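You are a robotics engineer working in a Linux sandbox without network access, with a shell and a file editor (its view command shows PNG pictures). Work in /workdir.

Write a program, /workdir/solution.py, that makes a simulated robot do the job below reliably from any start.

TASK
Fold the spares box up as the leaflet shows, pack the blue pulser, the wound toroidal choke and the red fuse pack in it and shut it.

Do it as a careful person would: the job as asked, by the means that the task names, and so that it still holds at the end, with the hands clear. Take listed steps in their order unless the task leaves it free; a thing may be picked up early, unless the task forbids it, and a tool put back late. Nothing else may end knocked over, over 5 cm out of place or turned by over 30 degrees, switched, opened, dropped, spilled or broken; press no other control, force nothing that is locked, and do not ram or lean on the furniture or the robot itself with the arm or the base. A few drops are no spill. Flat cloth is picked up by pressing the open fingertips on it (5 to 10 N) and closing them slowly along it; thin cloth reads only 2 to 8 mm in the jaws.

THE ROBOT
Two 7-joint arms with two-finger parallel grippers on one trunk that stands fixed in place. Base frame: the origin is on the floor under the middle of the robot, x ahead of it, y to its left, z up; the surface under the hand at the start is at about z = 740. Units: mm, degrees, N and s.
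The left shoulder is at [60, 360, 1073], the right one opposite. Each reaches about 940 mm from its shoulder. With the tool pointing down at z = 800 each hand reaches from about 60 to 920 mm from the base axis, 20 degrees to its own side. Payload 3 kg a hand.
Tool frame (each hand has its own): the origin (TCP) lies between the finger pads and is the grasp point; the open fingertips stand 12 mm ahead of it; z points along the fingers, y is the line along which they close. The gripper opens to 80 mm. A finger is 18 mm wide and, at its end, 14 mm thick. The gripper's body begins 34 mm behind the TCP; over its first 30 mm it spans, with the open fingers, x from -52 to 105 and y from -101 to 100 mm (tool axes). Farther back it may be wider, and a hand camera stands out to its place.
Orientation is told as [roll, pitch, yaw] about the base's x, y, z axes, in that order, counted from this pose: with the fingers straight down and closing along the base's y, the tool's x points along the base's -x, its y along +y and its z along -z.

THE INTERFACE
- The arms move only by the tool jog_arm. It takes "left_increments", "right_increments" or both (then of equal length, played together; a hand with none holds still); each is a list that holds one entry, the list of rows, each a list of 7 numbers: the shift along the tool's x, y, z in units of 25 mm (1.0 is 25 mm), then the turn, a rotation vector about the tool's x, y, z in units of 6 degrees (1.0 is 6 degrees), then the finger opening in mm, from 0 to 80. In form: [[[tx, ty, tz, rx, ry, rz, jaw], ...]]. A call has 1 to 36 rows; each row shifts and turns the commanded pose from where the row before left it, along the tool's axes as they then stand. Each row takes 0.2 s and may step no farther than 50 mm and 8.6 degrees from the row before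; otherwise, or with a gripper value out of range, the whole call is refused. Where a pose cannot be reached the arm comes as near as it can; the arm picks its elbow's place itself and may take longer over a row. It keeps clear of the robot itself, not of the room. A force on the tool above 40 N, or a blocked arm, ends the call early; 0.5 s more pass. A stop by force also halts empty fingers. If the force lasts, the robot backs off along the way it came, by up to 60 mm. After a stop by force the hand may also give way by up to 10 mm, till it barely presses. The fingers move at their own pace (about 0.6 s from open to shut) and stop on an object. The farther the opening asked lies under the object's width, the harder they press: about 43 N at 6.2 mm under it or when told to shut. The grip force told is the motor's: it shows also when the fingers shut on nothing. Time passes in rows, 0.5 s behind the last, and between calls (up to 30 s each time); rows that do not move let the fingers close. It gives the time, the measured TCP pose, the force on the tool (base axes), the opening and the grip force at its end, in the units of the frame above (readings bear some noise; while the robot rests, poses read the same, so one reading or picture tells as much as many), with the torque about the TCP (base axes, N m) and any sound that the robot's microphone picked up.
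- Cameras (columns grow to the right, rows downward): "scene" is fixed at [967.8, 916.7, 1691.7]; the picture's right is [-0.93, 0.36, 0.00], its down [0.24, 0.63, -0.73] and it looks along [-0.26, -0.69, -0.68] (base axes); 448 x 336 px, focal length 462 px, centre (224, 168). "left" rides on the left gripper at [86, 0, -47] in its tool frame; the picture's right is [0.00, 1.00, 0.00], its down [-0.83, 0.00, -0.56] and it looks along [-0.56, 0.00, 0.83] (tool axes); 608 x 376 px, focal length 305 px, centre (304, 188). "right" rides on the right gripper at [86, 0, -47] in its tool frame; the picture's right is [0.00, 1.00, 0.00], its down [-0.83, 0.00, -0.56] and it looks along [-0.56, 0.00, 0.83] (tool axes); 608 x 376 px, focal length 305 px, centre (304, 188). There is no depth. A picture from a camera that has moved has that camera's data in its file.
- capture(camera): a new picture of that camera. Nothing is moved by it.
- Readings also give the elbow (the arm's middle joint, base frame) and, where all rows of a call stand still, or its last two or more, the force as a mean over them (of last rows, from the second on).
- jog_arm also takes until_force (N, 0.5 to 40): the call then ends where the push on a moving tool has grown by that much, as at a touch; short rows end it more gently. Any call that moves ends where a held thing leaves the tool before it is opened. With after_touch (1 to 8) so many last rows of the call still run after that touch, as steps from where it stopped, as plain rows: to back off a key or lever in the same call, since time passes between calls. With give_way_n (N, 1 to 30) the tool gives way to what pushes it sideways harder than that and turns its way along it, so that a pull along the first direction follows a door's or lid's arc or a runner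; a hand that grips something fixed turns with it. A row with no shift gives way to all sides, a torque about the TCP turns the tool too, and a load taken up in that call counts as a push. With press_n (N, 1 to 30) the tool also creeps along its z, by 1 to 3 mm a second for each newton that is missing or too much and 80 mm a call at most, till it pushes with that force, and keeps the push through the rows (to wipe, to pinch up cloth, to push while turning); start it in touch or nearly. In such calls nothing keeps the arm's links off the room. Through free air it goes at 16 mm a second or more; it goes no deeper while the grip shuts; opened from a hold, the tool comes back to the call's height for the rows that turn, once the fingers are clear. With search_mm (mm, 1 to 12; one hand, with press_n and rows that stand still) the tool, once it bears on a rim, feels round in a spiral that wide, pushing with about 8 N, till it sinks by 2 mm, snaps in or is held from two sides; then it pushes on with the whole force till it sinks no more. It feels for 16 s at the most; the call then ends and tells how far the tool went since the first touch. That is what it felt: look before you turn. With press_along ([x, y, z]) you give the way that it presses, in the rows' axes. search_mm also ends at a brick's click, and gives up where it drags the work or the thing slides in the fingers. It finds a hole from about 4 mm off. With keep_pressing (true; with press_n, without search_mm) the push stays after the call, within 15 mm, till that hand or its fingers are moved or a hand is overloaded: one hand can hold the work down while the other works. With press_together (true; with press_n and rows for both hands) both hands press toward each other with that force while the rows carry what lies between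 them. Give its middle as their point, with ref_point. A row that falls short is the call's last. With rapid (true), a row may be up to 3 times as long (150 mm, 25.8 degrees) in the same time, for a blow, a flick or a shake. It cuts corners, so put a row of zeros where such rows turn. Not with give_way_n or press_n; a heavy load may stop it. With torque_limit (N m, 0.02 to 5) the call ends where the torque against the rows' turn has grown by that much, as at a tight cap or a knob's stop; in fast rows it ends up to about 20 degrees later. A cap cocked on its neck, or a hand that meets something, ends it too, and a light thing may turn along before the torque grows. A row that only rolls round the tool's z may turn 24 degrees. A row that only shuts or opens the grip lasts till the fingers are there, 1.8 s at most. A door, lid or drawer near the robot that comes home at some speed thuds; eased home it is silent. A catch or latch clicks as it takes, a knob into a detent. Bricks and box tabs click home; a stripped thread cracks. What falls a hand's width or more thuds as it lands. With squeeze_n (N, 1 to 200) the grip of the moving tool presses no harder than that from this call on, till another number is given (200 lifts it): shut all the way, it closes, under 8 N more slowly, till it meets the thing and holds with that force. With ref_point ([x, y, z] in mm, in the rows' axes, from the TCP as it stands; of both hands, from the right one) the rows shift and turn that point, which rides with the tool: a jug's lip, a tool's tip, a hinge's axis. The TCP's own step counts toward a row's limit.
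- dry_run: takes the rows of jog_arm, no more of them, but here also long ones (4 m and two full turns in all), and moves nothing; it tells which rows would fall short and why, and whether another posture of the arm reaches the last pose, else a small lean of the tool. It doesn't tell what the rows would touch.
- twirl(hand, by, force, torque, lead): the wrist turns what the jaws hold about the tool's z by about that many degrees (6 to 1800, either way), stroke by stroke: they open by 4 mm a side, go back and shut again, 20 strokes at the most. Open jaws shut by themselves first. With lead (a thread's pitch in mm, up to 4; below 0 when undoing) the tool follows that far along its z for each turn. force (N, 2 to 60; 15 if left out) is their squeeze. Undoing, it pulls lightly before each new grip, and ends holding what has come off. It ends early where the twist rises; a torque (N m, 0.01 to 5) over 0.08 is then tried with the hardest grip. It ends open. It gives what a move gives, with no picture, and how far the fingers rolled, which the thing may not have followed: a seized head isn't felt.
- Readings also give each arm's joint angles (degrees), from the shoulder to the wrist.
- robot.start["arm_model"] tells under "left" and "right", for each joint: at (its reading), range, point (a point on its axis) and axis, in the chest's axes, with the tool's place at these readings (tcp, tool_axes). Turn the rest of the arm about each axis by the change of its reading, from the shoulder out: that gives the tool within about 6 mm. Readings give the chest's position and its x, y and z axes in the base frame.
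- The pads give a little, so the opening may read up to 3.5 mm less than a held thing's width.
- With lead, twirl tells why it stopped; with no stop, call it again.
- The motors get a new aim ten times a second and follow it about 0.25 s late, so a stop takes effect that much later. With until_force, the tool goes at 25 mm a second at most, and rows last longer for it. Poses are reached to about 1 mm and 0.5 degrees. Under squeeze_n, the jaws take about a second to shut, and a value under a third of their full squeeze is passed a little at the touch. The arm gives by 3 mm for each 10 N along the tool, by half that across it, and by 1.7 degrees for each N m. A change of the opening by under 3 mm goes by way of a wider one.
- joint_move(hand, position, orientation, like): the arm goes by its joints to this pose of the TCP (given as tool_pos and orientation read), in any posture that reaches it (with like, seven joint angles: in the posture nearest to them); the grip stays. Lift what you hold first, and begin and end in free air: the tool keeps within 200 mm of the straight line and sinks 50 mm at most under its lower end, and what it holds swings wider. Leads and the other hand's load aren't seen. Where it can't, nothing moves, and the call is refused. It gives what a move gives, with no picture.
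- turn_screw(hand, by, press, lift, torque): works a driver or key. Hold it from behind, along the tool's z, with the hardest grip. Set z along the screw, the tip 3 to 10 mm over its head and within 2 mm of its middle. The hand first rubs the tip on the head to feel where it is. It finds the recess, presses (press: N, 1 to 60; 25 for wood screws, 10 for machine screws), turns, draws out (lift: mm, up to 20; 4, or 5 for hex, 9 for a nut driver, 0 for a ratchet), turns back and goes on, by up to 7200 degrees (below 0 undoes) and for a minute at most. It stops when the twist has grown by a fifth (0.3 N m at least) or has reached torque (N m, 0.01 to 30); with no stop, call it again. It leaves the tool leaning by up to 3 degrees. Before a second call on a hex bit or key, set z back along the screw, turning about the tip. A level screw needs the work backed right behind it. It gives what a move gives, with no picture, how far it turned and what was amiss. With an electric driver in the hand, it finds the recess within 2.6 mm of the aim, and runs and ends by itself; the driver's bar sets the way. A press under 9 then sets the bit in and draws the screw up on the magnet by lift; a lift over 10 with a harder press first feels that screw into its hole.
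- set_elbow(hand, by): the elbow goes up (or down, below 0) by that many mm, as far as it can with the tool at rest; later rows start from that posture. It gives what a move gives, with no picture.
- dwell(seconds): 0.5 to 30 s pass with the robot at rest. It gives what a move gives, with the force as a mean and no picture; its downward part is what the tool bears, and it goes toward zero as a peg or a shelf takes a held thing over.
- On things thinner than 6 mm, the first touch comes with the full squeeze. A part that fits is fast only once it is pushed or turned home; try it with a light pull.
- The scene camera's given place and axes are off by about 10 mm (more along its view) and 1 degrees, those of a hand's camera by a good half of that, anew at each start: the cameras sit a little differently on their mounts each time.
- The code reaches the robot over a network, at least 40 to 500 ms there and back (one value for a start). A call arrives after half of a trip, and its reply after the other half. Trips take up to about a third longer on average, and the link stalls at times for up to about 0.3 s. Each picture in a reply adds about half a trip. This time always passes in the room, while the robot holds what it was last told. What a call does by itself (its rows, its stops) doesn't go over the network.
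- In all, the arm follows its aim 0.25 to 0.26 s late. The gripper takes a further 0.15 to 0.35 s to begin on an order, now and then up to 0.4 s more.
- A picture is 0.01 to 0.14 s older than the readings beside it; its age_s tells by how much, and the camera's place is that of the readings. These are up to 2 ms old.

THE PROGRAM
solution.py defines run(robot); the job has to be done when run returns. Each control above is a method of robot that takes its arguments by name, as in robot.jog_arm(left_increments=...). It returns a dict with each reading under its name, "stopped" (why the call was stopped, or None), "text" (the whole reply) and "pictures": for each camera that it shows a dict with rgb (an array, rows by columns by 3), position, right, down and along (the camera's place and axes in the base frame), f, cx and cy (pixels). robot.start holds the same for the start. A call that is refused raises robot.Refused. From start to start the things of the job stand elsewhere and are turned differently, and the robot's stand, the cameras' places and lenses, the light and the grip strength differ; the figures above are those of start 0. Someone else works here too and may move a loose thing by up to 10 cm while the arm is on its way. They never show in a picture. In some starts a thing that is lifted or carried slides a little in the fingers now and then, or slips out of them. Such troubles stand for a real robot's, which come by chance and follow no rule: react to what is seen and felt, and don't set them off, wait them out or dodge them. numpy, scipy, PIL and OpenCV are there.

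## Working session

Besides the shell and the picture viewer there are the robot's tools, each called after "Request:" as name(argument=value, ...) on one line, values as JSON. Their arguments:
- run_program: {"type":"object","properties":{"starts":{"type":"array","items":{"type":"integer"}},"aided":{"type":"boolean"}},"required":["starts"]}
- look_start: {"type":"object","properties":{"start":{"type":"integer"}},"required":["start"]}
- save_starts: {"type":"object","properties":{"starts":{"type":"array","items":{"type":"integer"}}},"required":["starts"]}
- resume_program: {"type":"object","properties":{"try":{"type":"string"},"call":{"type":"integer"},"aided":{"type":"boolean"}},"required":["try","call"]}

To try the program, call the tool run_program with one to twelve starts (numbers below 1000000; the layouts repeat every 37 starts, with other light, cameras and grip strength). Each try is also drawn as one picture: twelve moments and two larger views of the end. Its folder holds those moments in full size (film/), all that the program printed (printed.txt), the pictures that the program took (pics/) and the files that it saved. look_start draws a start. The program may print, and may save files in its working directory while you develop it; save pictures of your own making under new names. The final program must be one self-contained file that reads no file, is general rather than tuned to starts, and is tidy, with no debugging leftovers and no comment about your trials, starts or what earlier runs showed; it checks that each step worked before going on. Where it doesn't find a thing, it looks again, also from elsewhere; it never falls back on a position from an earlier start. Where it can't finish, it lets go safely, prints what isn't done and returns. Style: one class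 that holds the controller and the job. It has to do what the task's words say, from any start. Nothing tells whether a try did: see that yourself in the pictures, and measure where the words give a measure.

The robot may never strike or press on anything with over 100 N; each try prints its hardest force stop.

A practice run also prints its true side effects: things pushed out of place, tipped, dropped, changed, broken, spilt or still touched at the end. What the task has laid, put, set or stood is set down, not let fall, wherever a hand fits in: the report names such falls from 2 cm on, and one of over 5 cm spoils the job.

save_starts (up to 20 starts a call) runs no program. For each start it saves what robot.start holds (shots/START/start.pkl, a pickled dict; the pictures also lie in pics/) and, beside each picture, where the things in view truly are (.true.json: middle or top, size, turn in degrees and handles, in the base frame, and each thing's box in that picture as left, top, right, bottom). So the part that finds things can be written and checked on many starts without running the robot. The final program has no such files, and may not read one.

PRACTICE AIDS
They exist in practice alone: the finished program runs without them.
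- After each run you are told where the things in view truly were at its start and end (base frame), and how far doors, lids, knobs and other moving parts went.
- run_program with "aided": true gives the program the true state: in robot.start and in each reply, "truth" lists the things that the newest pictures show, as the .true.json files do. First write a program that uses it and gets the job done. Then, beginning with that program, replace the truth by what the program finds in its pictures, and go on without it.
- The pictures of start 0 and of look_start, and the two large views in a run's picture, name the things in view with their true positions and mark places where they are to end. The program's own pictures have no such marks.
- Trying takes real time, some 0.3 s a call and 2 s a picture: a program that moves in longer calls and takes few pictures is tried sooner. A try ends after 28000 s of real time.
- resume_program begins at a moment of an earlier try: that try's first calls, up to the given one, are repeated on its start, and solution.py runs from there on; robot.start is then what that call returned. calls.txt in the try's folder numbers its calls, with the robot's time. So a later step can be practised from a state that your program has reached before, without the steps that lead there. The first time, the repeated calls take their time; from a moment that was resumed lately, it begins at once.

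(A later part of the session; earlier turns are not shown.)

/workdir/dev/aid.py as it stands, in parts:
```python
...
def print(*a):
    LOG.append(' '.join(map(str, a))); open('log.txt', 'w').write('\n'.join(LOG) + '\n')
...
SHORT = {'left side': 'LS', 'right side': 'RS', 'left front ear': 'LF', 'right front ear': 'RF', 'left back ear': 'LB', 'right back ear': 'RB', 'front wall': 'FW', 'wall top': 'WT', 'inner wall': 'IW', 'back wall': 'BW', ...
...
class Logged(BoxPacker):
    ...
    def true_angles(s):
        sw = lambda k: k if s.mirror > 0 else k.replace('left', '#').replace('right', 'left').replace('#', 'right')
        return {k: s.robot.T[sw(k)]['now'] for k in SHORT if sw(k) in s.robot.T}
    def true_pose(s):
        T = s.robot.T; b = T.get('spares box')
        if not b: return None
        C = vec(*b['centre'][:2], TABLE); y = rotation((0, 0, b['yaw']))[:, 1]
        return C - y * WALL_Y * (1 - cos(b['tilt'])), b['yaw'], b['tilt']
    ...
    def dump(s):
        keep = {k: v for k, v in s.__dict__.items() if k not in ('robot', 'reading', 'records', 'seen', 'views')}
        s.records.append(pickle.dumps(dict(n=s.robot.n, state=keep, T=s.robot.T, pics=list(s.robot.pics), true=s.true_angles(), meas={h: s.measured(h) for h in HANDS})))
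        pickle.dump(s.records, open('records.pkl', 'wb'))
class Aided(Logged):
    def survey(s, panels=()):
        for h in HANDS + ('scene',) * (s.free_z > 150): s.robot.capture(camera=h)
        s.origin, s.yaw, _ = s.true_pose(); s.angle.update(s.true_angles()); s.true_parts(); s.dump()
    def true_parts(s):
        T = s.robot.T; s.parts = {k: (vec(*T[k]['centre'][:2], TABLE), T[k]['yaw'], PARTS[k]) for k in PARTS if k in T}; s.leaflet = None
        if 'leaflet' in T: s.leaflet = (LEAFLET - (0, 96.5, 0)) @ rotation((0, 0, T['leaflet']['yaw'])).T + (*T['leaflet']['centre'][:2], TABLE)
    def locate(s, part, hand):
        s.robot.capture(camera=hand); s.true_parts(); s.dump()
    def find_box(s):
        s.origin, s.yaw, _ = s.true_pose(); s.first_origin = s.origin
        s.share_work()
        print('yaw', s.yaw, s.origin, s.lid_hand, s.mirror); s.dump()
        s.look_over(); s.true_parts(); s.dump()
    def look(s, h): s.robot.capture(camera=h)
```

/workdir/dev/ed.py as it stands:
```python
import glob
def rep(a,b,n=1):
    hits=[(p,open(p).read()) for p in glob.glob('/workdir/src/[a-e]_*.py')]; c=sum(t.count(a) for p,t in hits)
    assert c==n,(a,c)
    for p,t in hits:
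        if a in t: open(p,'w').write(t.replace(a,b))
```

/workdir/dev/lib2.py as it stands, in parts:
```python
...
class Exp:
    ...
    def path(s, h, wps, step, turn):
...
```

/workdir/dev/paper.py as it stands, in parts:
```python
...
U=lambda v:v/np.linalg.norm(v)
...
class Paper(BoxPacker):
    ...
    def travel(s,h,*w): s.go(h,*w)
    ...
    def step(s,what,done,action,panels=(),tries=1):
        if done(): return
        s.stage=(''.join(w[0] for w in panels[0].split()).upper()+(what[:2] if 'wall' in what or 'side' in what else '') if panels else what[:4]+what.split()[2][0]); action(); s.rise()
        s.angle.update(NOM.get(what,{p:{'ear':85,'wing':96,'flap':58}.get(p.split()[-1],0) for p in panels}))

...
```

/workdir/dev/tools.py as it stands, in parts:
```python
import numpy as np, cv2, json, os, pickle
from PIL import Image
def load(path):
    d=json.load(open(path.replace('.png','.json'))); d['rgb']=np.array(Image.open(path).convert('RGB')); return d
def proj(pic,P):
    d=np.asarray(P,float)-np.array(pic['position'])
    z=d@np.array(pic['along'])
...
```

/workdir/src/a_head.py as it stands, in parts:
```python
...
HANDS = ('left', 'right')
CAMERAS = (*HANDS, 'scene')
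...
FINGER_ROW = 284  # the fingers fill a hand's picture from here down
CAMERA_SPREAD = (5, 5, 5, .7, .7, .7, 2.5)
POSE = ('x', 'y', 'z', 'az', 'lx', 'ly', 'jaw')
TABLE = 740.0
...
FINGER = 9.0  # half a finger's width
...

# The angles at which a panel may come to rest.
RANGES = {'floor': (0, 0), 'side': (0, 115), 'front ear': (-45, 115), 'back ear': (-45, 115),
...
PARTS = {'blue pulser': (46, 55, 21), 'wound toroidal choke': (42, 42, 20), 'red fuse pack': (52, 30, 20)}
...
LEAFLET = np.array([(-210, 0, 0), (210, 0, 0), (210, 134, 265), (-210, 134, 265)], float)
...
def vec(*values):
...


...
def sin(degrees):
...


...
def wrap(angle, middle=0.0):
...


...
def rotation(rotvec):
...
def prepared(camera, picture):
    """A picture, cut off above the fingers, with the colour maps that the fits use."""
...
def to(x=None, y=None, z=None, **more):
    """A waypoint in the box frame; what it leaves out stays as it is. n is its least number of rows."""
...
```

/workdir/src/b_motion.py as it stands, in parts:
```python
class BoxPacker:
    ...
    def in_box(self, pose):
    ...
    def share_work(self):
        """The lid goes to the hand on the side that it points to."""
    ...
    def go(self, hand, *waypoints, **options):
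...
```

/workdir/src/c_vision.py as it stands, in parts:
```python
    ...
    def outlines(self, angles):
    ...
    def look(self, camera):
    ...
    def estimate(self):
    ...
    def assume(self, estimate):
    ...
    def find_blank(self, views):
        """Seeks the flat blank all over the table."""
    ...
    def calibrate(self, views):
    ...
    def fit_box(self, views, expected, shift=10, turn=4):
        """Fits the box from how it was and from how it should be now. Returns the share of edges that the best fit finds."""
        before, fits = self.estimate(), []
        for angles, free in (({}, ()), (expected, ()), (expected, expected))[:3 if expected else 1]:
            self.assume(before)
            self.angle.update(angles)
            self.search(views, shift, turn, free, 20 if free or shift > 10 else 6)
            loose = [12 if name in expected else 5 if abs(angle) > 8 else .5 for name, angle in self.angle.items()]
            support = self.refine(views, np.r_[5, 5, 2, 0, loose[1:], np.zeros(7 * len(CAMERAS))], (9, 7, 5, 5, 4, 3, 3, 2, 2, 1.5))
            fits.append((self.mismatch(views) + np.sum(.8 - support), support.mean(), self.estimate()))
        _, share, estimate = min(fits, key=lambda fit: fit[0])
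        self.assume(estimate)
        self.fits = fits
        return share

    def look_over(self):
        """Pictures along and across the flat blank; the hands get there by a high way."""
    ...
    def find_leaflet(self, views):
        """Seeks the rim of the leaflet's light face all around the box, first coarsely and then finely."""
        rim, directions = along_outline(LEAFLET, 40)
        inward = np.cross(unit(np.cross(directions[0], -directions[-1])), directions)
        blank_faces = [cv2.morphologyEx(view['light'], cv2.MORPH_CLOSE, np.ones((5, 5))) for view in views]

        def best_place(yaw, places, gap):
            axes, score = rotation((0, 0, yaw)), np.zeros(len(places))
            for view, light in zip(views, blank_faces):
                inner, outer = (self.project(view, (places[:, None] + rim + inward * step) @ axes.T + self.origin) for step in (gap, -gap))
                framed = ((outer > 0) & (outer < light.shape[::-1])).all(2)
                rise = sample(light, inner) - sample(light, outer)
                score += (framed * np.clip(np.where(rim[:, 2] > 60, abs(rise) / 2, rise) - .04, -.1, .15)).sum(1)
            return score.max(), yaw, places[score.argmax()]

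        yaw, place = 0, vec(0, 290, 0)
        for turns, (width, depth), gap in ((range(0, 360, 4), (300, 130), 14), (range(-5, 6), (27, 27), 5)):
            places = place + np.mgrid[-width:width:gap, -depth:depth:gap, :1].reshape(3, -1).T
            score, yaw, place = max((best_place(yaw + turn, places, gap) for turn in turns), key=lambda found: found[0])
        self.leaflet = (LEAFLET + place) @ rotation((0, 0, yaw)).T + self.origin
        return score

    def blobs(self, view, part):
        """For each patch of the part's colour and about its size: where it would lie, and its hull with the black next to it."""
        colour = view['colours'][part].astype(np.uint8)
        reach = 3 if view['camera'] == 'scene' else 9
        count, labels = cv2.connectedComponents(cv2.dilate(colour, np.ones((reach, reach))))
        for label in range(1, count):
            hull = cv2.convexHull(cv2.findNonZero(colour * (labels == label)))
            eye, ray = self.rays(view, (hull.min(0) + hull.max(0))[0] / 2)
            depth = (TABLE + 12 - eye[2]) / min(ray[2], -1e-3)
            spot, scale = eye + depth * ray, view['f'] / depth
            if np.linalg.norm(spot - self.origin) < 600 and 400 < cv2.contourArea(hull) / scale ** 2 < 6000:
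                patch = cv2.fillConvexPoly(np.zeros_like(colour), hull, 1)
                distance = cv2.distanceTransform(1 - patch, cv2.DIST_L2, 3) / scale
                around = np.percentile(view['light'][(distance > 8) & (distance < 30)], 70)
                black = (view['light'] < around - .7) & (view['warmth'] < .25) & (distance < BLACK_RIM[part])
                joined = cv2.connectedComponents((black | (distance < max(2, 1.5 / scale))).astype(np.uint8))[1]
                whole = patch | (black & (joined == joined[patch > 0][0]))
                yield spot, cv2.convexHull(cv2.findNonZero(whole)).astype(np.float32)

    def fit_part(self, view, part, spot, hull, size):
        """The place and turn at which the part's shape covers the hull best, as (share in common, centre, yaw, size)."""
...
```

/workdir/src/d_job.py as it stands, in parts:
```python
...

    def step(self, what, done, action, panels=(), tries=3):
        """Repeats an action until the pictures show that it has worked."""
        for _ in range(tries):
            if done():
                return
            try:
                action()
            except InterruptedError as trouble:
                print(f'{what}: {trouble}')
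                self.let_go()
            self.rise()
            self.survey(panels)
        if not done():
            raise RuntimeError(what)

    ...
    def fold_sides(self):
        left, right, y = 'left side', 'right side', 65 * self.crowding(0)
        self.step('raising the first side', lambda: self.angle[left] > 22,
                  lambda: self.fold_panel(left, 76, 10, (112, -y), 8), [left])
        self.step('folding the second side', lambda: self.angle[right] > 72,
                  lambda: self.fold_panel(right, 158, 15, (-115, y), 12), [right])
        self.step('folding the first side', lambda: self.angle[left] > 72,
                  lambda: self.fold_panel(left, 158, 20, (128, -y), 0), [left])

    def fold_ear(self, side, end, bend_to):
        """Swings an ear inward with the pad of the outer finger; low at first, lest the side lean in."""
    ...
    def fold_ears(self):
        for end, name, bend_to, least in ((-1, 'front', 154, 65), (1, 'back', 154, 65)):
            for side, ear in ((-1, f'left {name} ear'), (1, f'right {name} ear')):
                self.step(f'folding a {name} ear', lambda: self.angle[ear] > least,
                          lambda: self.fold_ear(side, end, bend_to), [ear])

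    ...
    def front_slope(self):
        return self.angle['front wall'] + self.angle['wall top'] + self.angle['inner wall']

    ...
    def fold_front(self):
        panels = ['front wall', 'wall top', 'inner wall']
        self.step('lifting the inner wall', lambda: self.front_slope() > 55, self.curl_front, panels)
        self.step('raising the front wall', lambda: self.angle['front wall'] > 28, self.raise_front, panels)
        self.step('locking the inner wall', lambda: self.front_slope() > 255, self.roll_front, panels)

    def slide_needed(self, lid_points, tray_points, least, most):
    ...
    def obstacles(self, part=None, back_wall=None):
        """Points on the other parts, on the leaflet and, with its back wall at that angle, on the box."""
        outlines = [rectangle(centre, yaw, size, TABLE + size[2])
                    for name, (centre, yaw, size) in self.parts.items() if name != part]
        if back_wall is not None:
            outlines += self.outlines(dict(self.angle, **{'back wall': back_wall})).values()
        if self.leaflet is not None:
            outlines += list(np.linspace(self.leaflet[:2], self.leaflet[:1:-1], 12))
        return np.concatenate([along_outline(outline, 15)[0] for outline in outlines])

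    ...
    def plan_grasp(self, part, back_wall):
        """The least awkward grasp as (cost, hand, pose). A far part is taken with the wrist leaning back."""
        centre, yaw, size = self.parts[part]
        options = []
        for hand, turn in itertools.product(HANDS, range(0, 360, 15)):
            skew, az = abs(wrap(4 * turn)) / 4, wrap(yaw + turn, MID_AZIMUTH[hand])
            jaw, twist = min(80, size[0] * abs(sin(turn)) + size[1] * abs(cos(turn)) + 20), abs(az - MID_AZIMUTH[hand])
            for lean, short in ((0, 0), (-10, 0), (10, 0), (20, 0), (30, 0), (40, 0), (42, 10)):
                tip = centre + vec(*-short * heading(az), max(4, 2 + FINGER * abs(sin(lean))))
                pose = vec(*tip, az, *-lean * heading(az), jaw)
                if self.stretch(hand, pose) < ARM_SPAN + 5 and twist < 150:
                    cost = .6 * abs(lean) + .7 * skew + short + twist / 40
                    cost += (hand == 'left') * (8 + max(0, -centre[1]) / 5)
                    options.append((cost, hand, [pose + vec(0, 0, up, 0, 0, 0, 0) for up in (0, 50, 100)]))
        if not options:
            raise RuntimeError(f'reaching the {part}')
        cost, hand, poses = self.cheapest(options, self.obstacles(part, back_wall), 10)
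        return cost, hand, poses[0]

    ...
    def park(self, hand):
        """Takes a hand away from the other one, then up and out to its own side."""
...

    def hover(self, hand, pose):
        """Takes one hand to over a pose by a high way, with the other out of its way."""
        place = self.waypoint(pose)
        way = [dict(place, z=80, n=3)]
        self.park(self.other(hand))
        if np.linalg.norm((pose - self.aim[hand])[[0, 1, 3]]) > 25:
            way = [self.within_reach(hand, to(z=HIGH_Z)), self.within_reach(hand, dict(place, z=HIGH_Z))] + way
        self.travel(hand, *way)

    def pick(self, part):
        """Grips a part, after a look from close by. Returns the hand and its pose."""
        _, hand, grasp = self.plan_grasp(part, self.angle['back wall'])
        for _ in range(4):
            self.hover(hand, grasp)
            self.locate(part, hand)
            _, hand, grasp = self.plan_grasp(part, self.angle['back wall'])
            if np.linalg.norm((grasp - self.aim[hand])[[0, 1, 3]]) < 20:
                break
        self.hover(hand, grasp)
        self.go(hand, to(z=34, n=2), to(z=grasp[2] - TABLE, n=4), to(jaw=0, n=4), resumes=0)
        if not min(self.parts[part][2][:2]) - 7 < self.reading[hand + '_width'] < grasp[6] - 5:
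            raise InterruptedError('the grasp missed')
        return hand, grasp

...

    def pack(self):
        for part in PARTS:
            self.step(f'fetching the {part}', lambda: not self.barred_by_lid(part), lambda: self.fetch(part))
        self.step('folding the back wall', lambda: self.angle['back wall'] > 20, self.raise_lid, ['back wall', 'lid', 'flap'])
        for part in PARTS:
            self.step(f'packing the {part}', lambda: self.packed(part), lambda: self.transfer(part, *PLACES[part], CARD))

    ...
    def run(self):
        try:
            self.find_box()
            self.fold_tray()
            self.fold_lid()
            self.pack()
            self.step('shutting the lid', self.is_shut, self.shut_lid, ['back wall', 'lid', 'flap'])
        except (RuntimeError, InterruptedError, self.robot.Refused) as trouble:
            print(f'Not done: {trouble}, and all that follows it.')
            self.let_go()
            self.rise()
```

```bash
cd /workdir && python3 - <<'E'
import sys; sys.path.insert(0,'dev')
from ed import rep
rep('''and 400 < cv2.contourArea(hull) / scale ** 2 < 6000:''','''and 80 < cv2.contourArea(hull) / scale ** 2 < 7000:''')
rep('''        self.leaflet = (LEAFLET + place) @ rotation((0, 0, yaw)).T + self.origin
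        return score
''','''        self.leaflet = (1.02 * LEAFLET + place - (0, 6, 0)) @ rotation((0, 0, yaw)).T + self.origin
''')
rep('''            score, yaw, place = max((best''','''            _, yaw, place = max((best''')
rep('''        if self.leaflet is not None:
            outlines += list(np.linspace(self.leaflet[:2], self.leaflet[:1:-1], 12))
''','''        outlines += list(np.linspace(self.leaflet[:2], self.leaflet[:1:-1], 12))
''')
rep('''        self.fits = fits
''','')
open('src/c_vision.py','a').write('''
    def find_part(self, part, views, least):
        """Takes the part's place from the best picture of it, if its shape fits that well. It is likeliest to lie flat."""
        x, y, z = PARTS[part]
        found = False
        for view in views:
            for blob, (size, doubt) in itertools.product(self.blobs(view, part), (((x, y, z), 0), ((x, z, y), .06), ((y, z, x), .06))):
                if doubt and view['camera'] == 'scene':
                    continue
                share, *place = self.fit_part(view, part, *blob, size)
                share -= doubt + .1 * (view['camera'] == 'scene') + 2 * (doubt > 0) * max(0, .9 - share)
                if share > least:
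                    least, self.parts[part], found = share, place, True
        return found

    def seek(self, part):
        """Looks for a part with all cameras: at once, with the arms drawn back, and from over the box."""
        def draw_back():
            for hand in HANDS:
                self.park(hand)
                self.travel(hand, to(az=self.in_box(vec(0, 0, 0, 180, 0, 0, 0))[3]))

        def over_box():
            self.hover('left', vec(*self.origin, 180, 0, 0, 80), self.free_z)

        for move in (self.rise, draw_back, over_box):
            move()
            if self.find_part(part, [self.look(camera) for camera in CAMERAS], .45):
                return
        raise RuntimeError(f'finding the {part}')

    def locate(self, part, hand):
        if not self.find_part(part, [self.look(hand)], .6):
            self.seek(part)

    def find_all(self):
        """Finds the blank, sets the cameras right by it, and then finds the leaflet and the parts."""
        views = [prepared(camera, picture) for camera, picture in self.reading['pictures'].items()]
        for _ in range(3):
            self.find_blank(views)
            self.calibrate(views)
            self.share_work()
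            views += self.look_over()
            if self.calibrate(views).mean() > GOOD_FIT:
                break
        else:
            raise RuntimeError('finding the blank')
        self.first_origin = self.origin
        self.find_leaflet(views)
        for part in PARTS:
            self.find_part(part, views, .45)

    def survey(self, expected):
        """Finds the box again, farther off too if it has moved, and any part that is plainly in sight."""
        views = [self.look(camera) for camera in (CAMERAS if self.free_z > 150 else HANDS)]
        before = self.estimate()
        if self.fit_box(views, expected) < GOOD_FIT:
            self.assume(before)
            views = views[:2] + [self.look('scene')]
            self.fit_box(views, expected, 130, 35)
        for part in PARTS:
            self.find_part(part, views, .86)
''')
rep('''CAMERA_SPREAD =''','''GOOD_FIT = .66  # share of the box's edges that the pictures have to bear out
CAMERA_SPREAD =''')
rep('''    def hover(self, hand, pose):''','''    def hover(self, hand, pose, z=80):''')
rep('''way = [dict(place, z=80, n=3)]''','''way = [dict(place, z=z, n=3)]''')
rep('self.find_box()','self.find_all()')
# expected angles
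rep('''def step(self, what, done, action, panels=(), tries=3):
        """Repeats an action until the pictures show that it has worked."""''','''def step(self, what, done, action, expected=None, tries=3):
        """Repeats an action until the pictures show that it has worked. It should leave panels at the expected angles."""''')
rep('self.survey(panels)','self.survey(expected or {})')
rep('''(112, -y), 8), [left])''','''(112, -y), 8), {left: 38})''')
rep('''(-115, y), 12), [right])''','''(-115, y), 12), {right: 82, 'right front ear': -25, 'right back ear': -25})''')
rep('''(128, -y), 0), [left])''','''(128, -y), 0), {left: 82, 'left front ear': -20, 'left back ear': -20})''')
rep('''        for end, name, bend_to, least in ((-1, 'front', 154, 65), (1, 'back', 154, 65)):''','''        for end, name in ((-1, 'front'), (1, 'back')):''')
rep('''self.angle[ear] > least,
                          lambda: self.fold_ear(side, end, bend_to), [ear])''','''self.angle[ear] > 65, lambda: self.fold_ear(side, end, 154), {ear: 85})''')
rep('''        panels = ['front wall', 'wall top', 'inner wall']
        self.step('lifting the inner wall', lambda: self.front_slope() > 55, self.curl_front, panels)
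        self.step('raising the front wall', lambda: self.angle['front wall'] > 28, self.raise_front, panels)
        self.step('locking the inner wall', lambda: self.front_slope() > 255, self.roll_front, panels)
''','''        def edge_height():
            return self.outlines(self.angle)['inner wall'][1, 2] - TABLE

        self.step('lifting the inner wall', lambda: self.front_slope() > 55, self.curl_front, dict(zip(FRONT, (0, 15, 58))))
        self.step('raising the front wall', lambda: edge_height() > 68, self.raise_front, dict(zip(FRONT, (41, 12, 38))))
        self.step('locking the inner wall', lambda: self.front_slope() > 255, self.roll_front, dict(zip(FRONT, (89, 85, 95))))
''')
rep('''return self.angle['front wall'] + self.angle['wall top'] + self.angle['inner wall']''','''return sum(self.angle[panel] for panel in FRONT)''')
rep('''# The angles at which''','''FRONT, BACK = ('front wall', 'wall top', 'inner wall'), ('back wall', 'lid', 'flap')

# The angles at which''')
rep('''self.raise_lid, ['back wall', 'lid', 'flap'])''','''self.raise_lid, dict(zip(BACK, (35, 5, 53))))''')
rep('''self.shut_lid, ['back wall', 'lid', 'flap'])''','''self.shut_lid, dict(zip(BACK, (89, 92, 87))))''')
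rep('''    def pack(self):
        for part in PARTS:
''','''    def pack(self):
        for part in PARTS.keys() - self.parts.keys():
            self.seek(part)
        for part in PARTS:
''')
rep('''        self.go(hand, to(z=34, n=2), to(z=grasp[2] - TABLE, n=4), to(jaw=0, n=4), resumes=0)
''','''        self.go(hand, to(z=grasp[2] - TABLE + 32, n=2), resumes=0)
        self.go(hand, to(z=grasp[2] - TABLE, n=4), until_force=5, resumes=0)
        self.go(hand, to(jaw=0, n=4), resumes=0)
''')
rep('''max(4, 2 + FINGER * abs(sin(lean))))''','''max(4, 2 + FINGER * abs(sin(lean)), size[2] - 30))''')
t=open('dev/aid.py').read()
t=t.replace('def find_box','def find_all').replace("class Aided(Logged):",'''    def errs(s):
        p = s.true_pose(); tr = s.true_angles()
        return f"err{vec(*(s.origin - p[0])[:2], wrap(s.yaw - p[1]))} " + ' '.join(f'{SHORT[k]}{s.angle[k]:.0f}/{v:.0f}' for k, v in tr.items() if abs(s.angle[k] - v) > 8 and k not in FRONT[1:]) + (f" slope{s.front_slope():.0f}/{sum(tr.get(k, 0) for k in FRONT):.0f}" if abs(s.front_slope() - sum(tr.get(k, 0) for k in FRONT)) > 6 else '')
    def fit_box(s, views, expected, *a):
        q = super().fit_box(views, expected, *a); e = s.errs(); bad = q < .7 or '/' in e or np.linalg.norm(s.origin - s.true_pose()[0]) > 2.5
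        print(f"#{s.robot.n} fit {'// ' * bool(bad)}q{q:.2f} {e}"); s.dump(); return q
    def find_part(s, part, views, least):
        f = super().find_part(part, views, least)
        if f or least < .8:
            t = s.robot.T[part]; c, y, z = s.parts.get(part, (vec(0, 0, 0), 0, 0)); e = vec(*(c - t['centre'])[:2], wrap(4 * (y - t['yaw'])) / 4)
            print(f"#{s.robot.n} part {'// ' * bool(not f or abs(e[:2]).max() > 5 or abs(e[2]) > 12 or z != PARTS[part])}{part.split()[-1]} {f} {e} {z if z != PARTS[part] else ''} least{least}")
        return f
    def find_all(s):
        super().find_all(); print('yaw', round(s.yaw), s.origin, s.lid_hand, s.mirror, s.errs()); s.dump()
    def survey(s, e): super().survey(e); s.dump()
    def locate(s, *a): super().locate(*a); s.dump()
class Aided(Logged):''')
open('dev/aid.py','w').write(t)
E
cat dev/paper.py
```

```text
"""Paper run: follows the job on every layout without the simulator; reports arm gaps and stretch per stage."""
import sys,glob; sys.path.insert(0,'/workdir/dev')
from tools import *
exec(''.join(open(f).read() for f in sorted(glob.glob('/workdir/src/[a-d]_*.py'))))
U=lambda v:v/np.linalg.norm(v)
def armpts(s,h,pose):
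    up=-s.tool_axes(pose)[:,2]; tip=pose[:3]; S=SHOULDER[h]
    T=tip+222*up; d=S-T; W=T+88*U(d-up*(d@up)); v=W-S; L=np.linalg.norm(v); v=v/L
    a=(L*L+327**2-393**2)/(2*L); E=S+a*v+np.sqrt(max(0,327**2-a*a))*U(np.array([0,0,1])-v*v[2])
    k=[E,W,T+30*up,tip+170*up]
    n=43*U(np.cross(T-W,-up)); assert n@np.cross([0,0,1],v)>0
    return np.concatenate([np.linspace(u,w,12) for u,w in zip(k,k[1:])]+[np.linspace(W+.2*(T-W),W+.4*(E-W),12)+n])
NOM={'raising the first side':{'left side':40},'folding the second side':{'right side':82},'folding the first side':{'left side':82},
 'lifting the inner wall':{'inner wall':67},'raising the front wall':{'front wall':41},'locking the inner wall':{'front wall':90,'wall top':80,'inner wall':100,'left side':90,'right side':90},'folding the back wall':{'back wall':39}}
NAMES=['left side','right side','left front ear','right front ear','left back ear','right back ear','front wall','wall top','inner wall','back wall','lid','left wing','right wing','flap']
class Paper(BoxPacker):
    def __init__(s,n):
        class Rb: start=pickle.load(open(f'/workdir/shots/{n}/start.pkl','rb'))
        super().__init__(Rb); s.T=truths(n); b=s.T['spares box']; s.origin=vec(*b['centre'][:2],740); s.yaw=b['yaw']; s.first_origin=s.origin
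        s.share_work() if hasattr(s,'share_work') else s.share(); s.track=[]; s.stage='start'; s.k=0
        T=s.T; s.parts = {k: (vec(*T[k]['centre'][:2], TABLE), T[k]['yaw'], PARTS[k]) for k in PARTS}; s.reading=dict(s.reading,left_width=45,right_width=45); s.notes=[]
        if 'leaflet' in T: s.leaflet = (LEAFLET - (0, 96.5, 0)) @ rotation((0, 0, T['leaflet']['yaw'])).T + (*T['leaflet']['centre'][:2], TABLE)
    def locate(s,*a): pass
    def look(s,*a): pass
    def travel(s,h,*w): s.go(h,*w)
    def transfer(s,part,x,y,az,f):
        c,h,p=s.plan_grasp(part,s.angle['back wall']); s.reading[h+'_width']=p[6]-22; c2,w=s.plan_carry(part,s.angle['back wall'],h,p,x,y,az)
        s.notes.append(f"{part[0]}{h[0].upper()}{np.hypot(*p[4:6]):.0f}/{c:.0f}+{c2:.0f}"+(f"z{w[0][2]-740:.0f}" if w[0][2]>840 else '')+'*'*(f==0))
        super().transfer(part,x,y,az,f); c,_,z=s.parts[part]; s.parts[part]=c,s.aim[h][3],z
    def share(s):
        n = vec(-s.origin[1], s.origin[0], 0); ax = s.box_axes
        if ax[:, 1] @ n < 0: s.lid_hand, s.tray_hand = 'right', 'left'
        s.mirror = -1 if (ax[:, 0] @ n > 0) == (s.lid_hand == 'left') else 1
    def jog(s,tracks,**o):
        for i in range(max(map(len,tracks.values()))):
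            for h,p in tracks.items(): s.aim[h]=p[i].copy()
            s.track.append((s.stage,{h:s.aim[h].copy() for h in HANDS},s.origin.copy(),dict(s.angle)))
        return 'click'
    def measured(s,h): return s.aim[h].copy() if hasattr(s,'track') else super().measured(h)
    def force(s,h): return vec(0,0,25)
    def skim_table(s,*a): pass
    def bear_on(s,hand,w,away,depth,push): s.go(hand,w(depth)); return depth
    def survey(s,*a,**k): pass
    def step(s,what,done,action,panels=(),tries=1):
        if done(): return
        s.stage=(''.join(w[0] for w in panels[0].split()).upper()+(what[:2] if 'wall' in what or 'side' in what else '') if panels else what[:4]+what.split()[2][0]); action(); s.rise()
        s.angle.update(NOM.get(what,{p:{'ear':85,'wing':96,'flap':58}.get(p.split()[-1],0) for p in panels}))

# hand boxes in (tool x, tool y, height above tip)
BOX={'body':((-27,27),(-100,100),(46,115)),'block':((-52,-27),(-25,25),(62,99)),'cam':((27,105),(-23,23),(52,100)),'neck':((-45,45),(-45,45),(115,200))}
def surf(b):
    g=np.stack(np.meshgrid(*[np.linspace(lo,hi,int((hi-lo)/12)+2) for lo,hi in b]),-1).reshape(-1,3); B=np.array(b)
    return g[((g==B[:,0])|(g==B[:,1])).any(1)]
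PTS=np.concatenate([surf(b) for b in BOX.values()])
def handpts(s,p): return (PTS*[1,1,-1])@s.tool_axes(p).T+p[:3]
def boxd(q,b):
    B=np.array(b,float); d=np.abs(q-B.mean(1))-(B[:,1]-B[:,0])/2
    return (np.linalg.norm(np.maximum(d,0),axis=1)+np.minimum(d.max(1),0)).min()
def handd(s,p,pts):
    q=((pts-p[:3])@s.tool_axes(p))*[1,1,-1]; return min(boxd(q,b) for b in BOX.values())
def cardpts(s,o,ang):
    F=s.panel_frames(ang); out=[]
    for k,(_,_,_,ol) in PANELS.items():
        e=np.concatenate([np.linspace(a,b,int(np.linalg.norm(a-b)/10)+2) for a,b in zip(ol,np.roll(ol,1,0))]); out.append(e@F[k][0].T+F[k][1])
    return np.concatenate(out)-s.origin+o
def leafpts(s):
    if s.leaflet is None: return None
    return np.concatenate([np.linspace(a,b,30) for a,b in np.linspace(s.leaflet[:2],s.leaflet[:1:-1],24)])
    u,v=np.meshgrid(np.linspace(-1,1,30),np.linspace(-1,1,41)); L=np.stack([u*t['size'][0]/2,v*t['size'][1]/2,(1-abs(v))*t['size'][2]],-1).reshape(-1,3)
    return L@rotation((0,0,t['yaw'])).T+[*t['centre'][:2],740]
if __name__=='__main__':
  np.set_printoptions(precision=0,suppress=True,linewidth=200)
  for n in ([int(a) for a in sys.argv[2].split(',')] if len(sys.argv)>2 else [n for n in STARTS if n<37 or n==44]):
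    s=Paper(n); eval(sys.argv[1]); res={}; LF=leafpts(s); last=None
    for st,P,o,ang in s.track:
        for h in HANDS: P[h][2]=max(P[h][2],743.2+9*sin(np.hypot(*P[h][4:6]))) if P[h][2]<740.5 else P[h][2]
        a,b=(armpts(s,h,P[h]) for h in HANDS); key=(tuple(o),tuple(ang.values()))
        if key!=last: CP=cardpts(s,o,ang); last=key
        m={'a':np.linalg.norm(a[:,None]-b,axis=2).min()-130,'R':714-max(s.stretch(h,P[h]) for h in HANDS),
           'h':min(handd(s,P[h],handpts(s,P[s.other(h)])) for h in HANDS)-10,'c':min(handd(s,P[h],CP) for h in HANDS)-3 if st not in('FWlo','shut') else 9,
           'f':min(np.linalg.norm(q[:24,None]-(CP if LF is None else np.r_[CP,LF]),axis=2).min() for q in (a,b))-70 if st!='shut' else 9,
           'L':min(handd(s,P[h],LF) for h in HANDS)-25 if LF is not None else 9}
        for k,v in m.items():
            if v<res.get((st,k),(0,))[0]: res[st,k]=(v,P,o)
    print(n,int(s.yaw),' '.join(f"{st}:{k}{v[0]:.0f}" for (st,k),v in res.items() if v[0]<-1),'|',*s.notes)
    if len(sys.argv)>3:
        for k,v in res.items(): s.origin=v[2]; k[1] in sys.argv[3] and v[0]<-4 and print('  ',k,round(v[0]),s.in_box(v[1][s.lid_hand]),s.in_box(v[1][s.tray_hand]))
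```

```bash
cd /workdir && python3 - <<'E'
t=open('dev/paper.py').read()
t=t.replace("        if 'leaflet' in T: s.leaflet = (LEAFLET - (0, 96.5, 0))","        s.leaflet=pickle.load(open(f'/tmp/leaf_{n}.pkl','rb'))\n        if 'leaflet' in T: s.leaflet = (LEAFLET - (0, 96.5, 0))")
t=t.replace("    def locate(s,*a): pass","        s.true_leaflet=L=s.leaflet; f=L[:2].mean(0); s.leaflet=f+1.02*(L-f)-6*U(np.cross([0,0,1],L[1]-L[0]))\n    def locate(s,*a): pass")
t=t.replace("np.linspace(s.leaflet[:2],s.leaflet[:1:-1],24)","np.linspace(s.true_leaflet[:2],s.true_leaflet[:1:-1],24)")
t=t.replace("        if done(): return\n","        if done(): return\n        panels=list(panels or ())\n")
open('dev/paper.py','w').write(t)
E
dev/mk 's.run()' Logged; python3 -c "import ast;ast.parse(open('/workdir/solution.py').read())"; dev/P "$(cat dev/ALL)"
```

```text
0 -38 RW:c-1 packr:c-1 | bL20/23+4* bR10/7+2 wR0/1+1 rR0/0+3
1 -91 LFE:a-22 FWra:a-2 F:R-4 RW:c-1 packw:L-2 packr:c-1 | bR0/0+2 wR30/18+2 rR10/7+4
2 -43 RW:c-1 packr:L-6 packr:c-1 | bL20/22+3* bR10/7+2 wR0/3+2 rR0/1+2
3 -59 RW:c-1 packw:L-9 packr:c-1 | bL40/36+3* bR10/7+2 wR10/27+12 rR0/0+3
4 -90 RW:c-1 packr:L-11 packr:c-1 | bR0/1+2 wR0/1+2 rR20/14+3
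5 -66 RW:c-1 packr:L-2 packr:c-1 | bR10/8+2 wR0/1+2 rR0/4+1
6 -58 RW:c-1 packr:L-9 packr:c-1 | bL30/29+3* bR10/7+2 wR0/0+1 rR0/1+3
8 -43 RW:c-1 packw:L-12 packr:L-8 packr:c-1 | bL40/35+3* bR10/7+2 wR0/3+3 rR0/2+1
9 -36 RW:c-1 packb:L-5 packw:L-12 packr:L-8 packr:c-1 | bL30/29+3* bR10/8+2 wR10/7+1 rR10/6+3
10 -86 RW:c-1 fetcw:L-14 packr:c-1 | wR0/1+4* bR0/1+2 wR10/6+2 rR0/0+4
11 -19 RW:c-1 packw:L-7 packr:L-4 packr:c-1 | bL20/22+6 wR10/7+2 rR20/14+4
12 -55 RW:c-1 packb:L-8 packr:c-1 | bL10/38+15 wR0/3+2 rR0/0+2
13 -77 RW:c-1 packb:L-24 packw:L-13 packr:c-1 | bR20/30+14 wR20/13+2 rR10/17+3
14 -71 RW:c-1 packr:c-1 | bR10/8+4 wR0/1+2 rR20/12+3
15 -110 F:a-7 RW:c-1 packb:L-6 packr:c-1 | bR0/1+4 wR0/1+2 rR10/6+1
16 -69 RW:c-1 packr:L-5 packr:c-1 | bR30/29+3 wR0/1+2 rR20/12+3
17 -24 RW:c-1 packw:L-5 packr:c-1 | bL40/35+6 wR10/6+1 rR0/1+3
18 -48 RW:c-1 packr:c-1 | bR10/6+1 wR0/1+2 rR0/1+2
19 -102 LFE:a-32 F:R-3 RW:c-1 packw:L-11 packr:c-1 | bR30/20+6 wR10/7+9 rR30/18+4
20 -112 F:a-4 LW:L-6 RW:c-1 fetcw:L-3 packb:c-3 packr:c-1 | bR0/0+3* wR10/7+4* bR0/32+3 wR0/12+2 rR20/13+1
21 -72 RW:c-1 packr:c-1 | bR0/3+2 wR0/1+1 rR0/3+1
22 -65 RW:c-1 packb:L-8 packr:a-93 packr:h-30 packr:c-1 | bR0/0+2 wR0/0+2 rL10/53+1
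23 -70 start:L-6 RW:c-1 packb:L-4 packr:L-8 packr:c-1 | bR0/0+2 wR20/15+10 rR20/12+3
24 -62 RW:c-1 packb:L-3 packw:L-10 packr:c-1 | bR20/15+4 wR10/8+2 rR0/2+2
25 -80 RW:c-1 packr:a-91 packr:h-7 packr:L-13 packr:c-1 | bR0/1+3 wR0/1+3 rL0/65+1
26 -80 RW:c-1 packb:L-9 packw:L-7 packr:c-1 | bR0/3+17z130 wR0/0+2 rR10/6+3
27 84 RW:c-1 packr:L-11 packr:c-1 | bR10/7+3 wR20/12+2 rR0/0+4
28 -75 RW:c-1 packr:c-1 | bR20/14+4 wR0/11+1 rR20/12+3
29 -15 LSfo:a-1 RW:c-1 BWfo:L-7 packw:L-10 packr:c-1 shut:L-2 | bL20/23+4* bR10/8+2 wR0/9+2 rR20/15+4
30 -77 RW:c-1 packw:L-7 packr:c-1 | bL20/22+2* bR10/6+2 wR10/10+2 rR0/0+3
31 -66 RW:c-1 packb:L-9 packr:L-11 packr:c-1 | bR10/7+4 wR0/1+2 rR0/2+4
32 -16 LSfo:a-4 RW:c-1 packr:L-13 packr:c-1 | wL0/9+2* bR10/9+2 wR10/8+2 rR10/9+2
33 -67 RW:c-1 packr:L-13 packr:c-1 | bR10/7+3 wR0/0+2 rR10/10+3
34 -32 RW:c-1 packr:c-1 | bR0/2+2 wR20/15+3 rR0/1+3
35 68 RW:c-1 BWfo:R-13 packb:L-13 packr:L-8 packr:c-1 shut:R-3 | bR10/7+2 wR10/6+2 rR0/8+6
36 -45 RW:c-1 packr:c-1 | bL40/45+3* bR10/7+2 wR0/0+1 rR0/0+2
44 -102 F:a-8 RW:c-1 packw:L-6 packr:L-14 packr:c-1 | bR30/20+2* bR10/6+2 wR20/13+14 rR10/8+1
```

Request:
run_program(starts=[32,0,13,18], aided=true)

```text
start 32: the program ran to its end; ended at 297 s after 115 calls; force stops 3, the hardest at 40 N; side effects: none; picture: runs/074_start32/film.png
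truly, at the start (base frame, mm): spares box middle [547.0, 3.0, 741.0], turned -16.0 degrees; blue pulser middle [688.0, -129.0, 750.0], turned -130.0 degrees; spares box inside top [547.0, 4.0, 743.0], turned -16.0 degrees; wound toroidal choke middle [794.0, 117.0, 750.0], turned -22.0 degrees; red fuse pack middle [556.0, -258.0, 750.0], turned 1.0 degrees; spares box lid middle [603.0, 196.0, 741.0], turned to -0.0 degrees (shut 90.0, open 0.0); spares box left lid wing middle [512.0, 226.0, 741.0], turned to 0.0 degrees (shut 90.0, open 0.0); spares box back wall middle [576.0, 102.0, 741.0], turned to -0.0 degrees (shut 90.0, open 0.0); spares box left back ear middle [474.0, 131.0, 741.0], turned to 0.0 degrees (shut 90.0, open 0.0); spares box lid flap middle [629.0, 286.0, 741.0], turned to 0.0 degrees (shut 90.0, open 0.0); spares box right lid wing middle [696.0, 172.0, 741.0], turned to 0.0 degrees (shut 90.0, open 0.0); spares box right back ear middle [677.0, 72.0, 741.0], turned to 0.0 degrees (shut 90.0, open 0.0); leaflet middle [855.0, -192.0, 873.0], turned -135.0 degrees; spares box right front ear middle [619.0, -128.0, 741.0], turned to -0.0 degrees (shut 90.0, open 0.0); spares box inner wall middle [503.0, -149.0, 741.0], turned to 0.0 degrees (shut 90.0, open 0.0); spares box left side middle [445.0, 32.0, 741.0], turned to 0.0 degrees (shut 90.0, open 0.0)
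truly, at the end (base frame, mm): spares box middle [542.0, -70.0, 742.0], turned -18.0 degrees; blue pulser middle [688.0, -129.0, 750.0], turned -130.0 degrees; spares box inside top [543.0, -68.0, 743.0], turned -18.0 degrees; wound toroidal choke middle [794.0, 117.0, 750.0], turned -22.0 degrees; spares box lid flap middle [629.0, 199.0, 759.0], turned to 66.3 degrees (shut 90.0, open 0.0); spares box lid middle [604.0, 122.0, 741.0], turned to 0.0 degrees (shut 90.0, open 0.0); spares box right back ear middle [618.0, -13.0, 766.0], turned to 85.6 degrees (shut 90.0, open 0.0); spares box back wall middle [574.0, 28.0, 742.0], turned to -0.1 degrees (shut 90.0, open 0.0); spares box left back ear middle [514.0, 21.0, 766.0], turned to 85.9 degrees (shut 90.0, open 0.0); spares box right lid wing middle [696.0, 95.0, 742.0], turned to 0.2 degrees (shut 90.0, open 0.0); spares box left lid wing middle [514.0, 154.0, 742.0], turned to 0.2 degrees (shut 90.0, open 0.0); small toroid middle [832.0, 401.0, 757.0], turned -135.0 degrees; leaflet middle [855.0, -192.0, 873.0], turned -135.0 degrees; strike ring middle [997.0, 333.0, 755.0], turned -135.0 degrees; ring rest middle [997.0, 333.0, 745.0], turned -135.0 degrees
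truly, parts that move: spares box lid turns from 90 (shut) to 0 (open) degrees: -0 at the start, -0.1 to 0.6 on the way, 0 at the end; spares box left lid wing turns from 90 (shut) to 0 (open) degrees: 0 at the start, 0 to 0.2 on the way, 0.2 at the end; spares box back wall turns from 90 (shut) to 0 (open) degrees: -0 at the start, -0.9 to 0.1 on the way, -0.1 at the end; spares box left back ear turns from 90 (shut) to 0 (open) degrees: 0 at the start, -49.1 to 88.8 on the way, 85.9 at the end; spares box lid flap turns from 90 (shut) to 0 (open) degrees: 0 at the start, 0 to 66.3 on the way, 66.3 at the end; spares box right lid wing turns from 90 (shut) to 0 (open) degrees: 0 at the start, 0 to 0.2 on the way, 0.2 at the end; spares box right back ear turns from 90 (shut) to 0 (open) degrees: 0 at the start, -56.8 to 89.4 on the way, 85.6 at the end; spares box right front ear turns from 90 (shut) to 0 (open) degrees: -0 at the start, -55.6 to 90 on the way, 89.6 at the end

start 0: the program ran to its end; ended at 303 s after 108 calls; force stops 0; side effects: none; picture: runs/074_start0/film.png
truly, at the start (base frame, mm): spares box middle [618.0, 92.0, 741.0], turned -38.0 degrees; blue pulser middle [853.0, 108.0, 750.0], turned -40.0 degrees; spares box inside top [619.0, 93.0, 743.0], turned -38.0 degrees; wound toroidal choke middle [607.0, -269.0, 750.0], turned 133.0 degrees; red fuse pack middle [693.0, -104.0, 750.0], turned -79.0 degrees; spares box left back ear middle [599.0, 238.0, 741.0], turned to 0.0 degrees (shut 90.0, open 0.0); spares box back wall middle [682.0, 173.0, 741.0], turned to -0.0 degrees (shut 90.0, open 0.0); spares box left side middle [535.0, 158.0, 741.0], turned to 0.0 degrees (shut 90.0, open 0.0); spares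 box left lid wing middle [670.0, 311.0, 741.0], turned to 0.0 degrees (shut 90.0, open 0.0); spares box lid middle [743.0, 250.0, 741.0], turned to 0.0 degrees (shut 90.0, open 0.0); spares box right back ear middle [764.0, 107.0, 741.0], turned to 0.0 degrees (shut 90.0, open 0.0); spares box left front ear middle [470.0, 75.0, 741.0], turned to -0.0 degrees (shut 90.0, open 0.0); spares box inner wall middle [520.0, -32.0, 741.0], turned to 0.0 degrees (shut 90.0, open 0.0); spares box right front ear middle [635.0, -56.0, 741.0], turned to -0.0 degrees (shut 90.0, open 0.0); spares box front wall middle [554.0, 11.0, 741.0], turned to -0.0 degrees (shut 90.0, open 0.0); spares box right side middle [701.0, 26.0, 741.0], turned to 0.0 degrees (shut 90.0, open 0.0)
truly, at the end (base frame, mm): spares box middle [528.0, -34.0, 742.0], turned -39.0 degrees; blue pulser middle [853.0, 108.0, 750.0], turned -40.0 degrees; spares box inside top [529.0, -33.0, 743.0], turned -39.0 degrees; wound toroidal choke middle [607.0, -269.0, 750.0], turned 133.0 degrees; red fuse pack middle [693.0, -104.0, 750.0], turned -79.0 degrees; spares box lid flap middle [705.0, 187.0, 759.0], turned to 65.8 degrees (shut 90.0, open 0.0); spares box lid middle [654.0, 123.0, 741.0], turned to 0.0 degrees (shut 90.0, open 0.0); spares box right back ear middle [620.0, -8.0, 766.0], turned to 85.2 degrees (shut 90.0, open 0.0); spares box back wall middle [593.0, 46.0, 742.0], turned to -0.0 degrees (shut 90.0, open 0.0); spares box left back ear middle [534.0, 61.0, 766.0], turned to 85.1 degrees (shut 90.0, open 0.0); spares box right lid wing middle [730.0, 65.0, 742.0], turned to 0.2 degrees (shut 90.0, open 0.0); spares box left lid wing middle [582.0, 185.0, 742.0], turned to 0.2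 degrees (shut 90.0, open 0.0); small toroid middle [837.0, 406.0, 757.0], turned -136.0 degrees; strike ring middle [997.0, 332.0, 755.0], turned -135.0 degrees; ring rest middle [997.0, 332.0, 745.0], turned -135.0 degrees; leaflet middle [919.0, -151.0, 873.0], turned -129.0 degrees
truly, parts that move: spares box left back ear turns from 90 (shut) to 0 (open) degrees: 0 at the start, -49.2 to 87.4 on the way, 85.1 at the end; spares box back wall turns from 90 (shut) to 0 (open) degrees: -0 at the start, -0.6 to 0.5 on the way, -0 at the end; spares box left side turns from 90 (shut) to 0 (open) degrees: 0 at the start, 0 to 152.1 on the way, 88.8 at the end; spares box left lid wing turns from 90 (shut) to 0 (open) degrees: 0 at the start, 0 to 0.2 on the way, 0.2 at the end; spares box lid turns from 90 (shut) to 0 (open) degrees: 0 at the start, -0.2 to 0.5 on the way, 0 at the end; spares box right back ear turns from 90 (shut) to 0 (open) degrees: 0 at the start, -49.9 to 86.6 on the way, 85.2 at the end; spares box left front ear turns from 90 (shut) to 0 (open) degrees: -0 at the start, -49.3 to 90.1 on the way, 89.6 at the end; spares box inner wall turns from 90 (shut) to 0 (open) degrees: 0 at the start, 0 to 127.4 on the way, 100.9 at the end

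start 13: the program ran to its end; ended at 302 s after 110 calls; force stops 0; side effects: none; picture: runs/074_start13/film.png
truly, at the start (base frame, mm): spares box middle [489.0, 21.0, 741.0], turned -77.0 degrees; blue pulser middle [872.0, -201.0, 750.0], turned -12.0 degrees; spares box inside top [491.0, 21.0, 743.0], turned -77.0 degrees; wound toroidal choke middle [572.0, -197.0, 750.0], turned -163.0 degrees; red fuse pack middle [324.0, -141.0, 750.0], turned 79.0 degrees; leaflet middle [586.0, -344.0, 873.0], turned -180.0 degrees; spares box left back ear middle [566.0, 146.0, 741.0], turned to 0.0 degrees (shut 90.0, open 0.0); spares box back wall middle [590.0, 43.0, 741.0], turned to -0.0 degrees (shut 90.0, open 0.0); spares box left lid wing middle [668.0, 158.0, 741.0], turned to 0.0 degrees (shut 90.0, open 0.0); spares box left side middle [466.0, 124.0, 741.0], turned to 0.0 degrees (shut 90.0, open 0.0); spares box lid middle [686.0, 65.0, 741.0], turned to -0.0 degrees (shut 90.0, open 0.0); spares box right back ear middle [612.0, -60.0, 741.0], turned to 0.0 degrees (shut 90.0, open 0.0); spares box right lid wing middle [709.0, -28.0, 741.0], turned to 0.0 degrees (shut 90.0, open 0.0); spares box lid flap middle [777.0, 85.0, 741.0], turned to 0.0 degrees (shut 90.0, open 0.0); spares box left front ear middle [364.0, 101.0, 741.0], turned to -0.0 degrees (shut 90.0, open 0.0); spares box right side middle [512.0, -82.0, 741.0], turned to 0.0 degrees (shut 90.0, open 0.0)
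truly, at the end (base frame, mm): spares box middle [417.0, -6.0, 742.0], turned -76.0 degrees; blue pulser middle [872.0, -201.0, 750.0], turned -12.0 degrees; wound toroidal choke middle [572.0, -197.0, 750.0], turned -163.0 degrees; spares box lid flap middle [692.0, 62.0, 759.0], turned to 65.3 degrees (shut 90.0, open 0.0); spares box lid middle [612.0, 42.0, 741.0], turned to 0.0 degrees (shut 90.0, open 0.0); spares box right lid wing middle [638.0, -49.0, 742.0], turned to 0.2 degrees (shut 90.0, open 0.0); spares box back wall middle [517.0, 19.0, 742.0], turned to -0.1 degrees (shut 90.0, open 0.0); spares box left back ear middle [478.0, 66.0, 766.0], turned to 88.3 degrees (shut 90.0, open 0.0); spares box left lid wing middle [593.0, 136.0, 742.0], turned to 0.2 degrees (shut 90.0, open 0.0); small toroid middle [972.0, 45.0, 757.0], turned 180.0 degrees; leaflet middle [586.0, -344.0, 873.0], turned -180.0 degrees; strike ring middle [1040.0, -120.0, 755.0], turned 180.0 degrees
truly, parts that move: spares box left back ear turns from 90 (shut) to 0 (open) degrees: 0 at the start, -58.7 to 91.9 on the way, 88.3 at the end; spares box back wall turns from 90 (shut) to 0 (open) degrees: -0 at the start, -1.4 to 0.3 on the way, -0.1 at the end; spares box left lid wing turns from 90 (shut) to 0 (open) degrees: 0 at the start, 0 to 0.2 on the way, 0.2 at the end; spares box left side turns from 90 (shut) to 0 (open) degrees: 0 at the start, 0 to 154.8 on the way, 89.2 at the end; spares box lid turns from 90 (shut) to 0 (open) degrees: -0 at the start, -1 to 0.6 on the way, 0 at the end; spares box right back ear turns from 90 (shut) to 0 (open) degrees: 0 at the start, -65.2 to 88 on the way, 86 at the end; spares box right lid wing turns from 90 (shut) to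 0 (open) degrees: 0 at the start, 0 to 0.2 on the way, 0.2 at the end; spares box lid flap turns from 90 (shut) to 0 (open) degrees: 0 at the start, 0 to 65.3 on the way, 65.3 at the end

start 18: the program ran to its end; ended at 312 s after 117 calls; force stops 1, the hardest at 40 N; side effects: none; picture: runs/074_start18/film.png
truly, at the start (base frame, mm): spares box middle [608.0, 199.0, 741.0], turned -48.0 degrees; blue pulser middle [750.0, 54.0, 750.0], turned -2.0 degrees; spares box inside top [610.0, 201.0, 743.0], turned -48.0 degrees; wound toroidal choke middle [654.0, -23.0, 750.0], turned 31.0 degrees; red fuse pack middle [758.0, -168.0, 750.0], turned -35.0 degrees; spares box left side middle [538.0, 278.0, 741.0], turned to 0.0 degrees (shut 90.0, open 0.0); spares box left back ear middle [615.0, 347.0, 741.0], turned to 0.0 degrees (shut 90.0, open 0.0); spares box left front ear middle [460.0, 209.0, 741.0], turned to -0.0 degrees (shut 90.0, open 0.0); spares box back wall middle [685.0, 268.0, 741.0], turned to -0.0 degrees (shut 90.0, open 0.0); spares box front wall middle [531.0, 131.0, 741.0], turned to -0.0 degrees (shut 90.0, open 0.0); spares box wall top middle [511.0, 113.0, 741.0], turned to -0.0 degrees (shut 90.0, open 0.0); spares box left lid wing middle [698.0, 406.0, 741.0], turned to 0.0 degrees (shut 90.0, open 0.0); spares box inner wall middle [490.0, 95.0, 741.0], turned to 0.0 degrees (shut 90.0, open 0.0); spares box right side middle [678.0, 120.0, 741.0], turned to 0.0 degrees (shut 90.0, open 0.0); spares box lid middle [759.0, 333.0, 741.0], turned to 0.0 degrees (shut 90.0, open 0.0); spares box right front ear middle [600.0, 51.0, 741.0], turned to -0.0 degrees (shut 90.0, open 0.0)
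truly, at the end (base frame, mm): spares box middle [485.0, 36.0, 742.0], turned -46.0 degrees; blue pulser middle [750.0, 54.0, 750.0], turned -2.0 degrees; spares box inside top [486.0, 37.0, 743.0], turned -46.0 degrees; wound toroidal choke middle [654.0, -23.0, 750.0], turned 31.0 degrees; red fuse pack middle [758.0, -168.0, 750.0], turned -35.0 degrees; spares box lid flap middle [689.0, 232.0, 759.0], turned to 66.0 degrees (shut 90.0, open 0.0); spares box lid middle [630.0, 176.0, 741.0], turned to 0.1 degrees (shut 90.0, open 0.0); spares box right back ear middle [579.0, 50.0, 766.0], turned to 85.6 degrees (shut 90.0, open 0.0); spares box back wall middle [560.0, 108.0, 742.0], turned to -0.1 degrees (shut 90.0, open 0.0); spares box left back ear middle [503.0, 130.0, 766.0], turned to 84.6 degrees (shut 90.0, open 0.0); spares box right lid wing middle [699.0, 109.0, 742.0], turned to 0.2 degrees (shut 90.0, open 0.0); spares box left lid wing middle [567.0, 247.0, 742.0], turned to 0.1 degrees (shut 90.0, open 0.0); spares box right side middle [542.0, -23.0, 766.0], turned to 88.8 degrees (shut 90.0, open 0.0); spares box left side middle [428.0, 95.0, 766.0], turned to 88.8 degrees (shut 90.0, open 0.0); spares box wall top middle [430.0, -16.0, 790.0], turned to 77.4 degrees (shut 90.0, open 0.0); spares box front wall middle [428.0, -19.0, 766.0], turned to 89.6 degrees (shut 90.0, open 0.0)
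truly, parts that move: spares box left side turns from 90 (shut) to 0 (open) degrees: 0 at the start, 0 to 139.5 on the way, 88.8 at the end; spares box left back ear turns from 90 (shut) to 0 (open) degrees: 0 at the start, -12.5 to 85.2 on the way, 84.6 at the end; spares box left front ear turns from 90 (shut) to 0 (open) degrees: -0 at the start, -12.4 to 90.1 on the way, 89.6 at the end; spares box back wall turns from 90 (shut) to 0 (open) degrees: -0 at the start, -0.3 to 0.1 on the way, -0.1 at the end; spares box front wall turns from 90 (shut) to 0 (open) degrees: -0 at the start, -0.1 to 90.6 on the way, 89.6 at the end; spares box wall top turns from 90 (shut) to 0 (open) degrees: -0 at the start, -0 to 80.9 on the way, 77.4 at the end; spares box left lid wing turns from 90 (shut) to 0 (open) degrees: 0 at the start, 0 to 0.1 on the way, 0.1 at the end; spares box inner wall turns from 90 (shut) to 0 (open) degrees: 0 at the start, 0 to 124.8 on the way, 101.5 at the end
```

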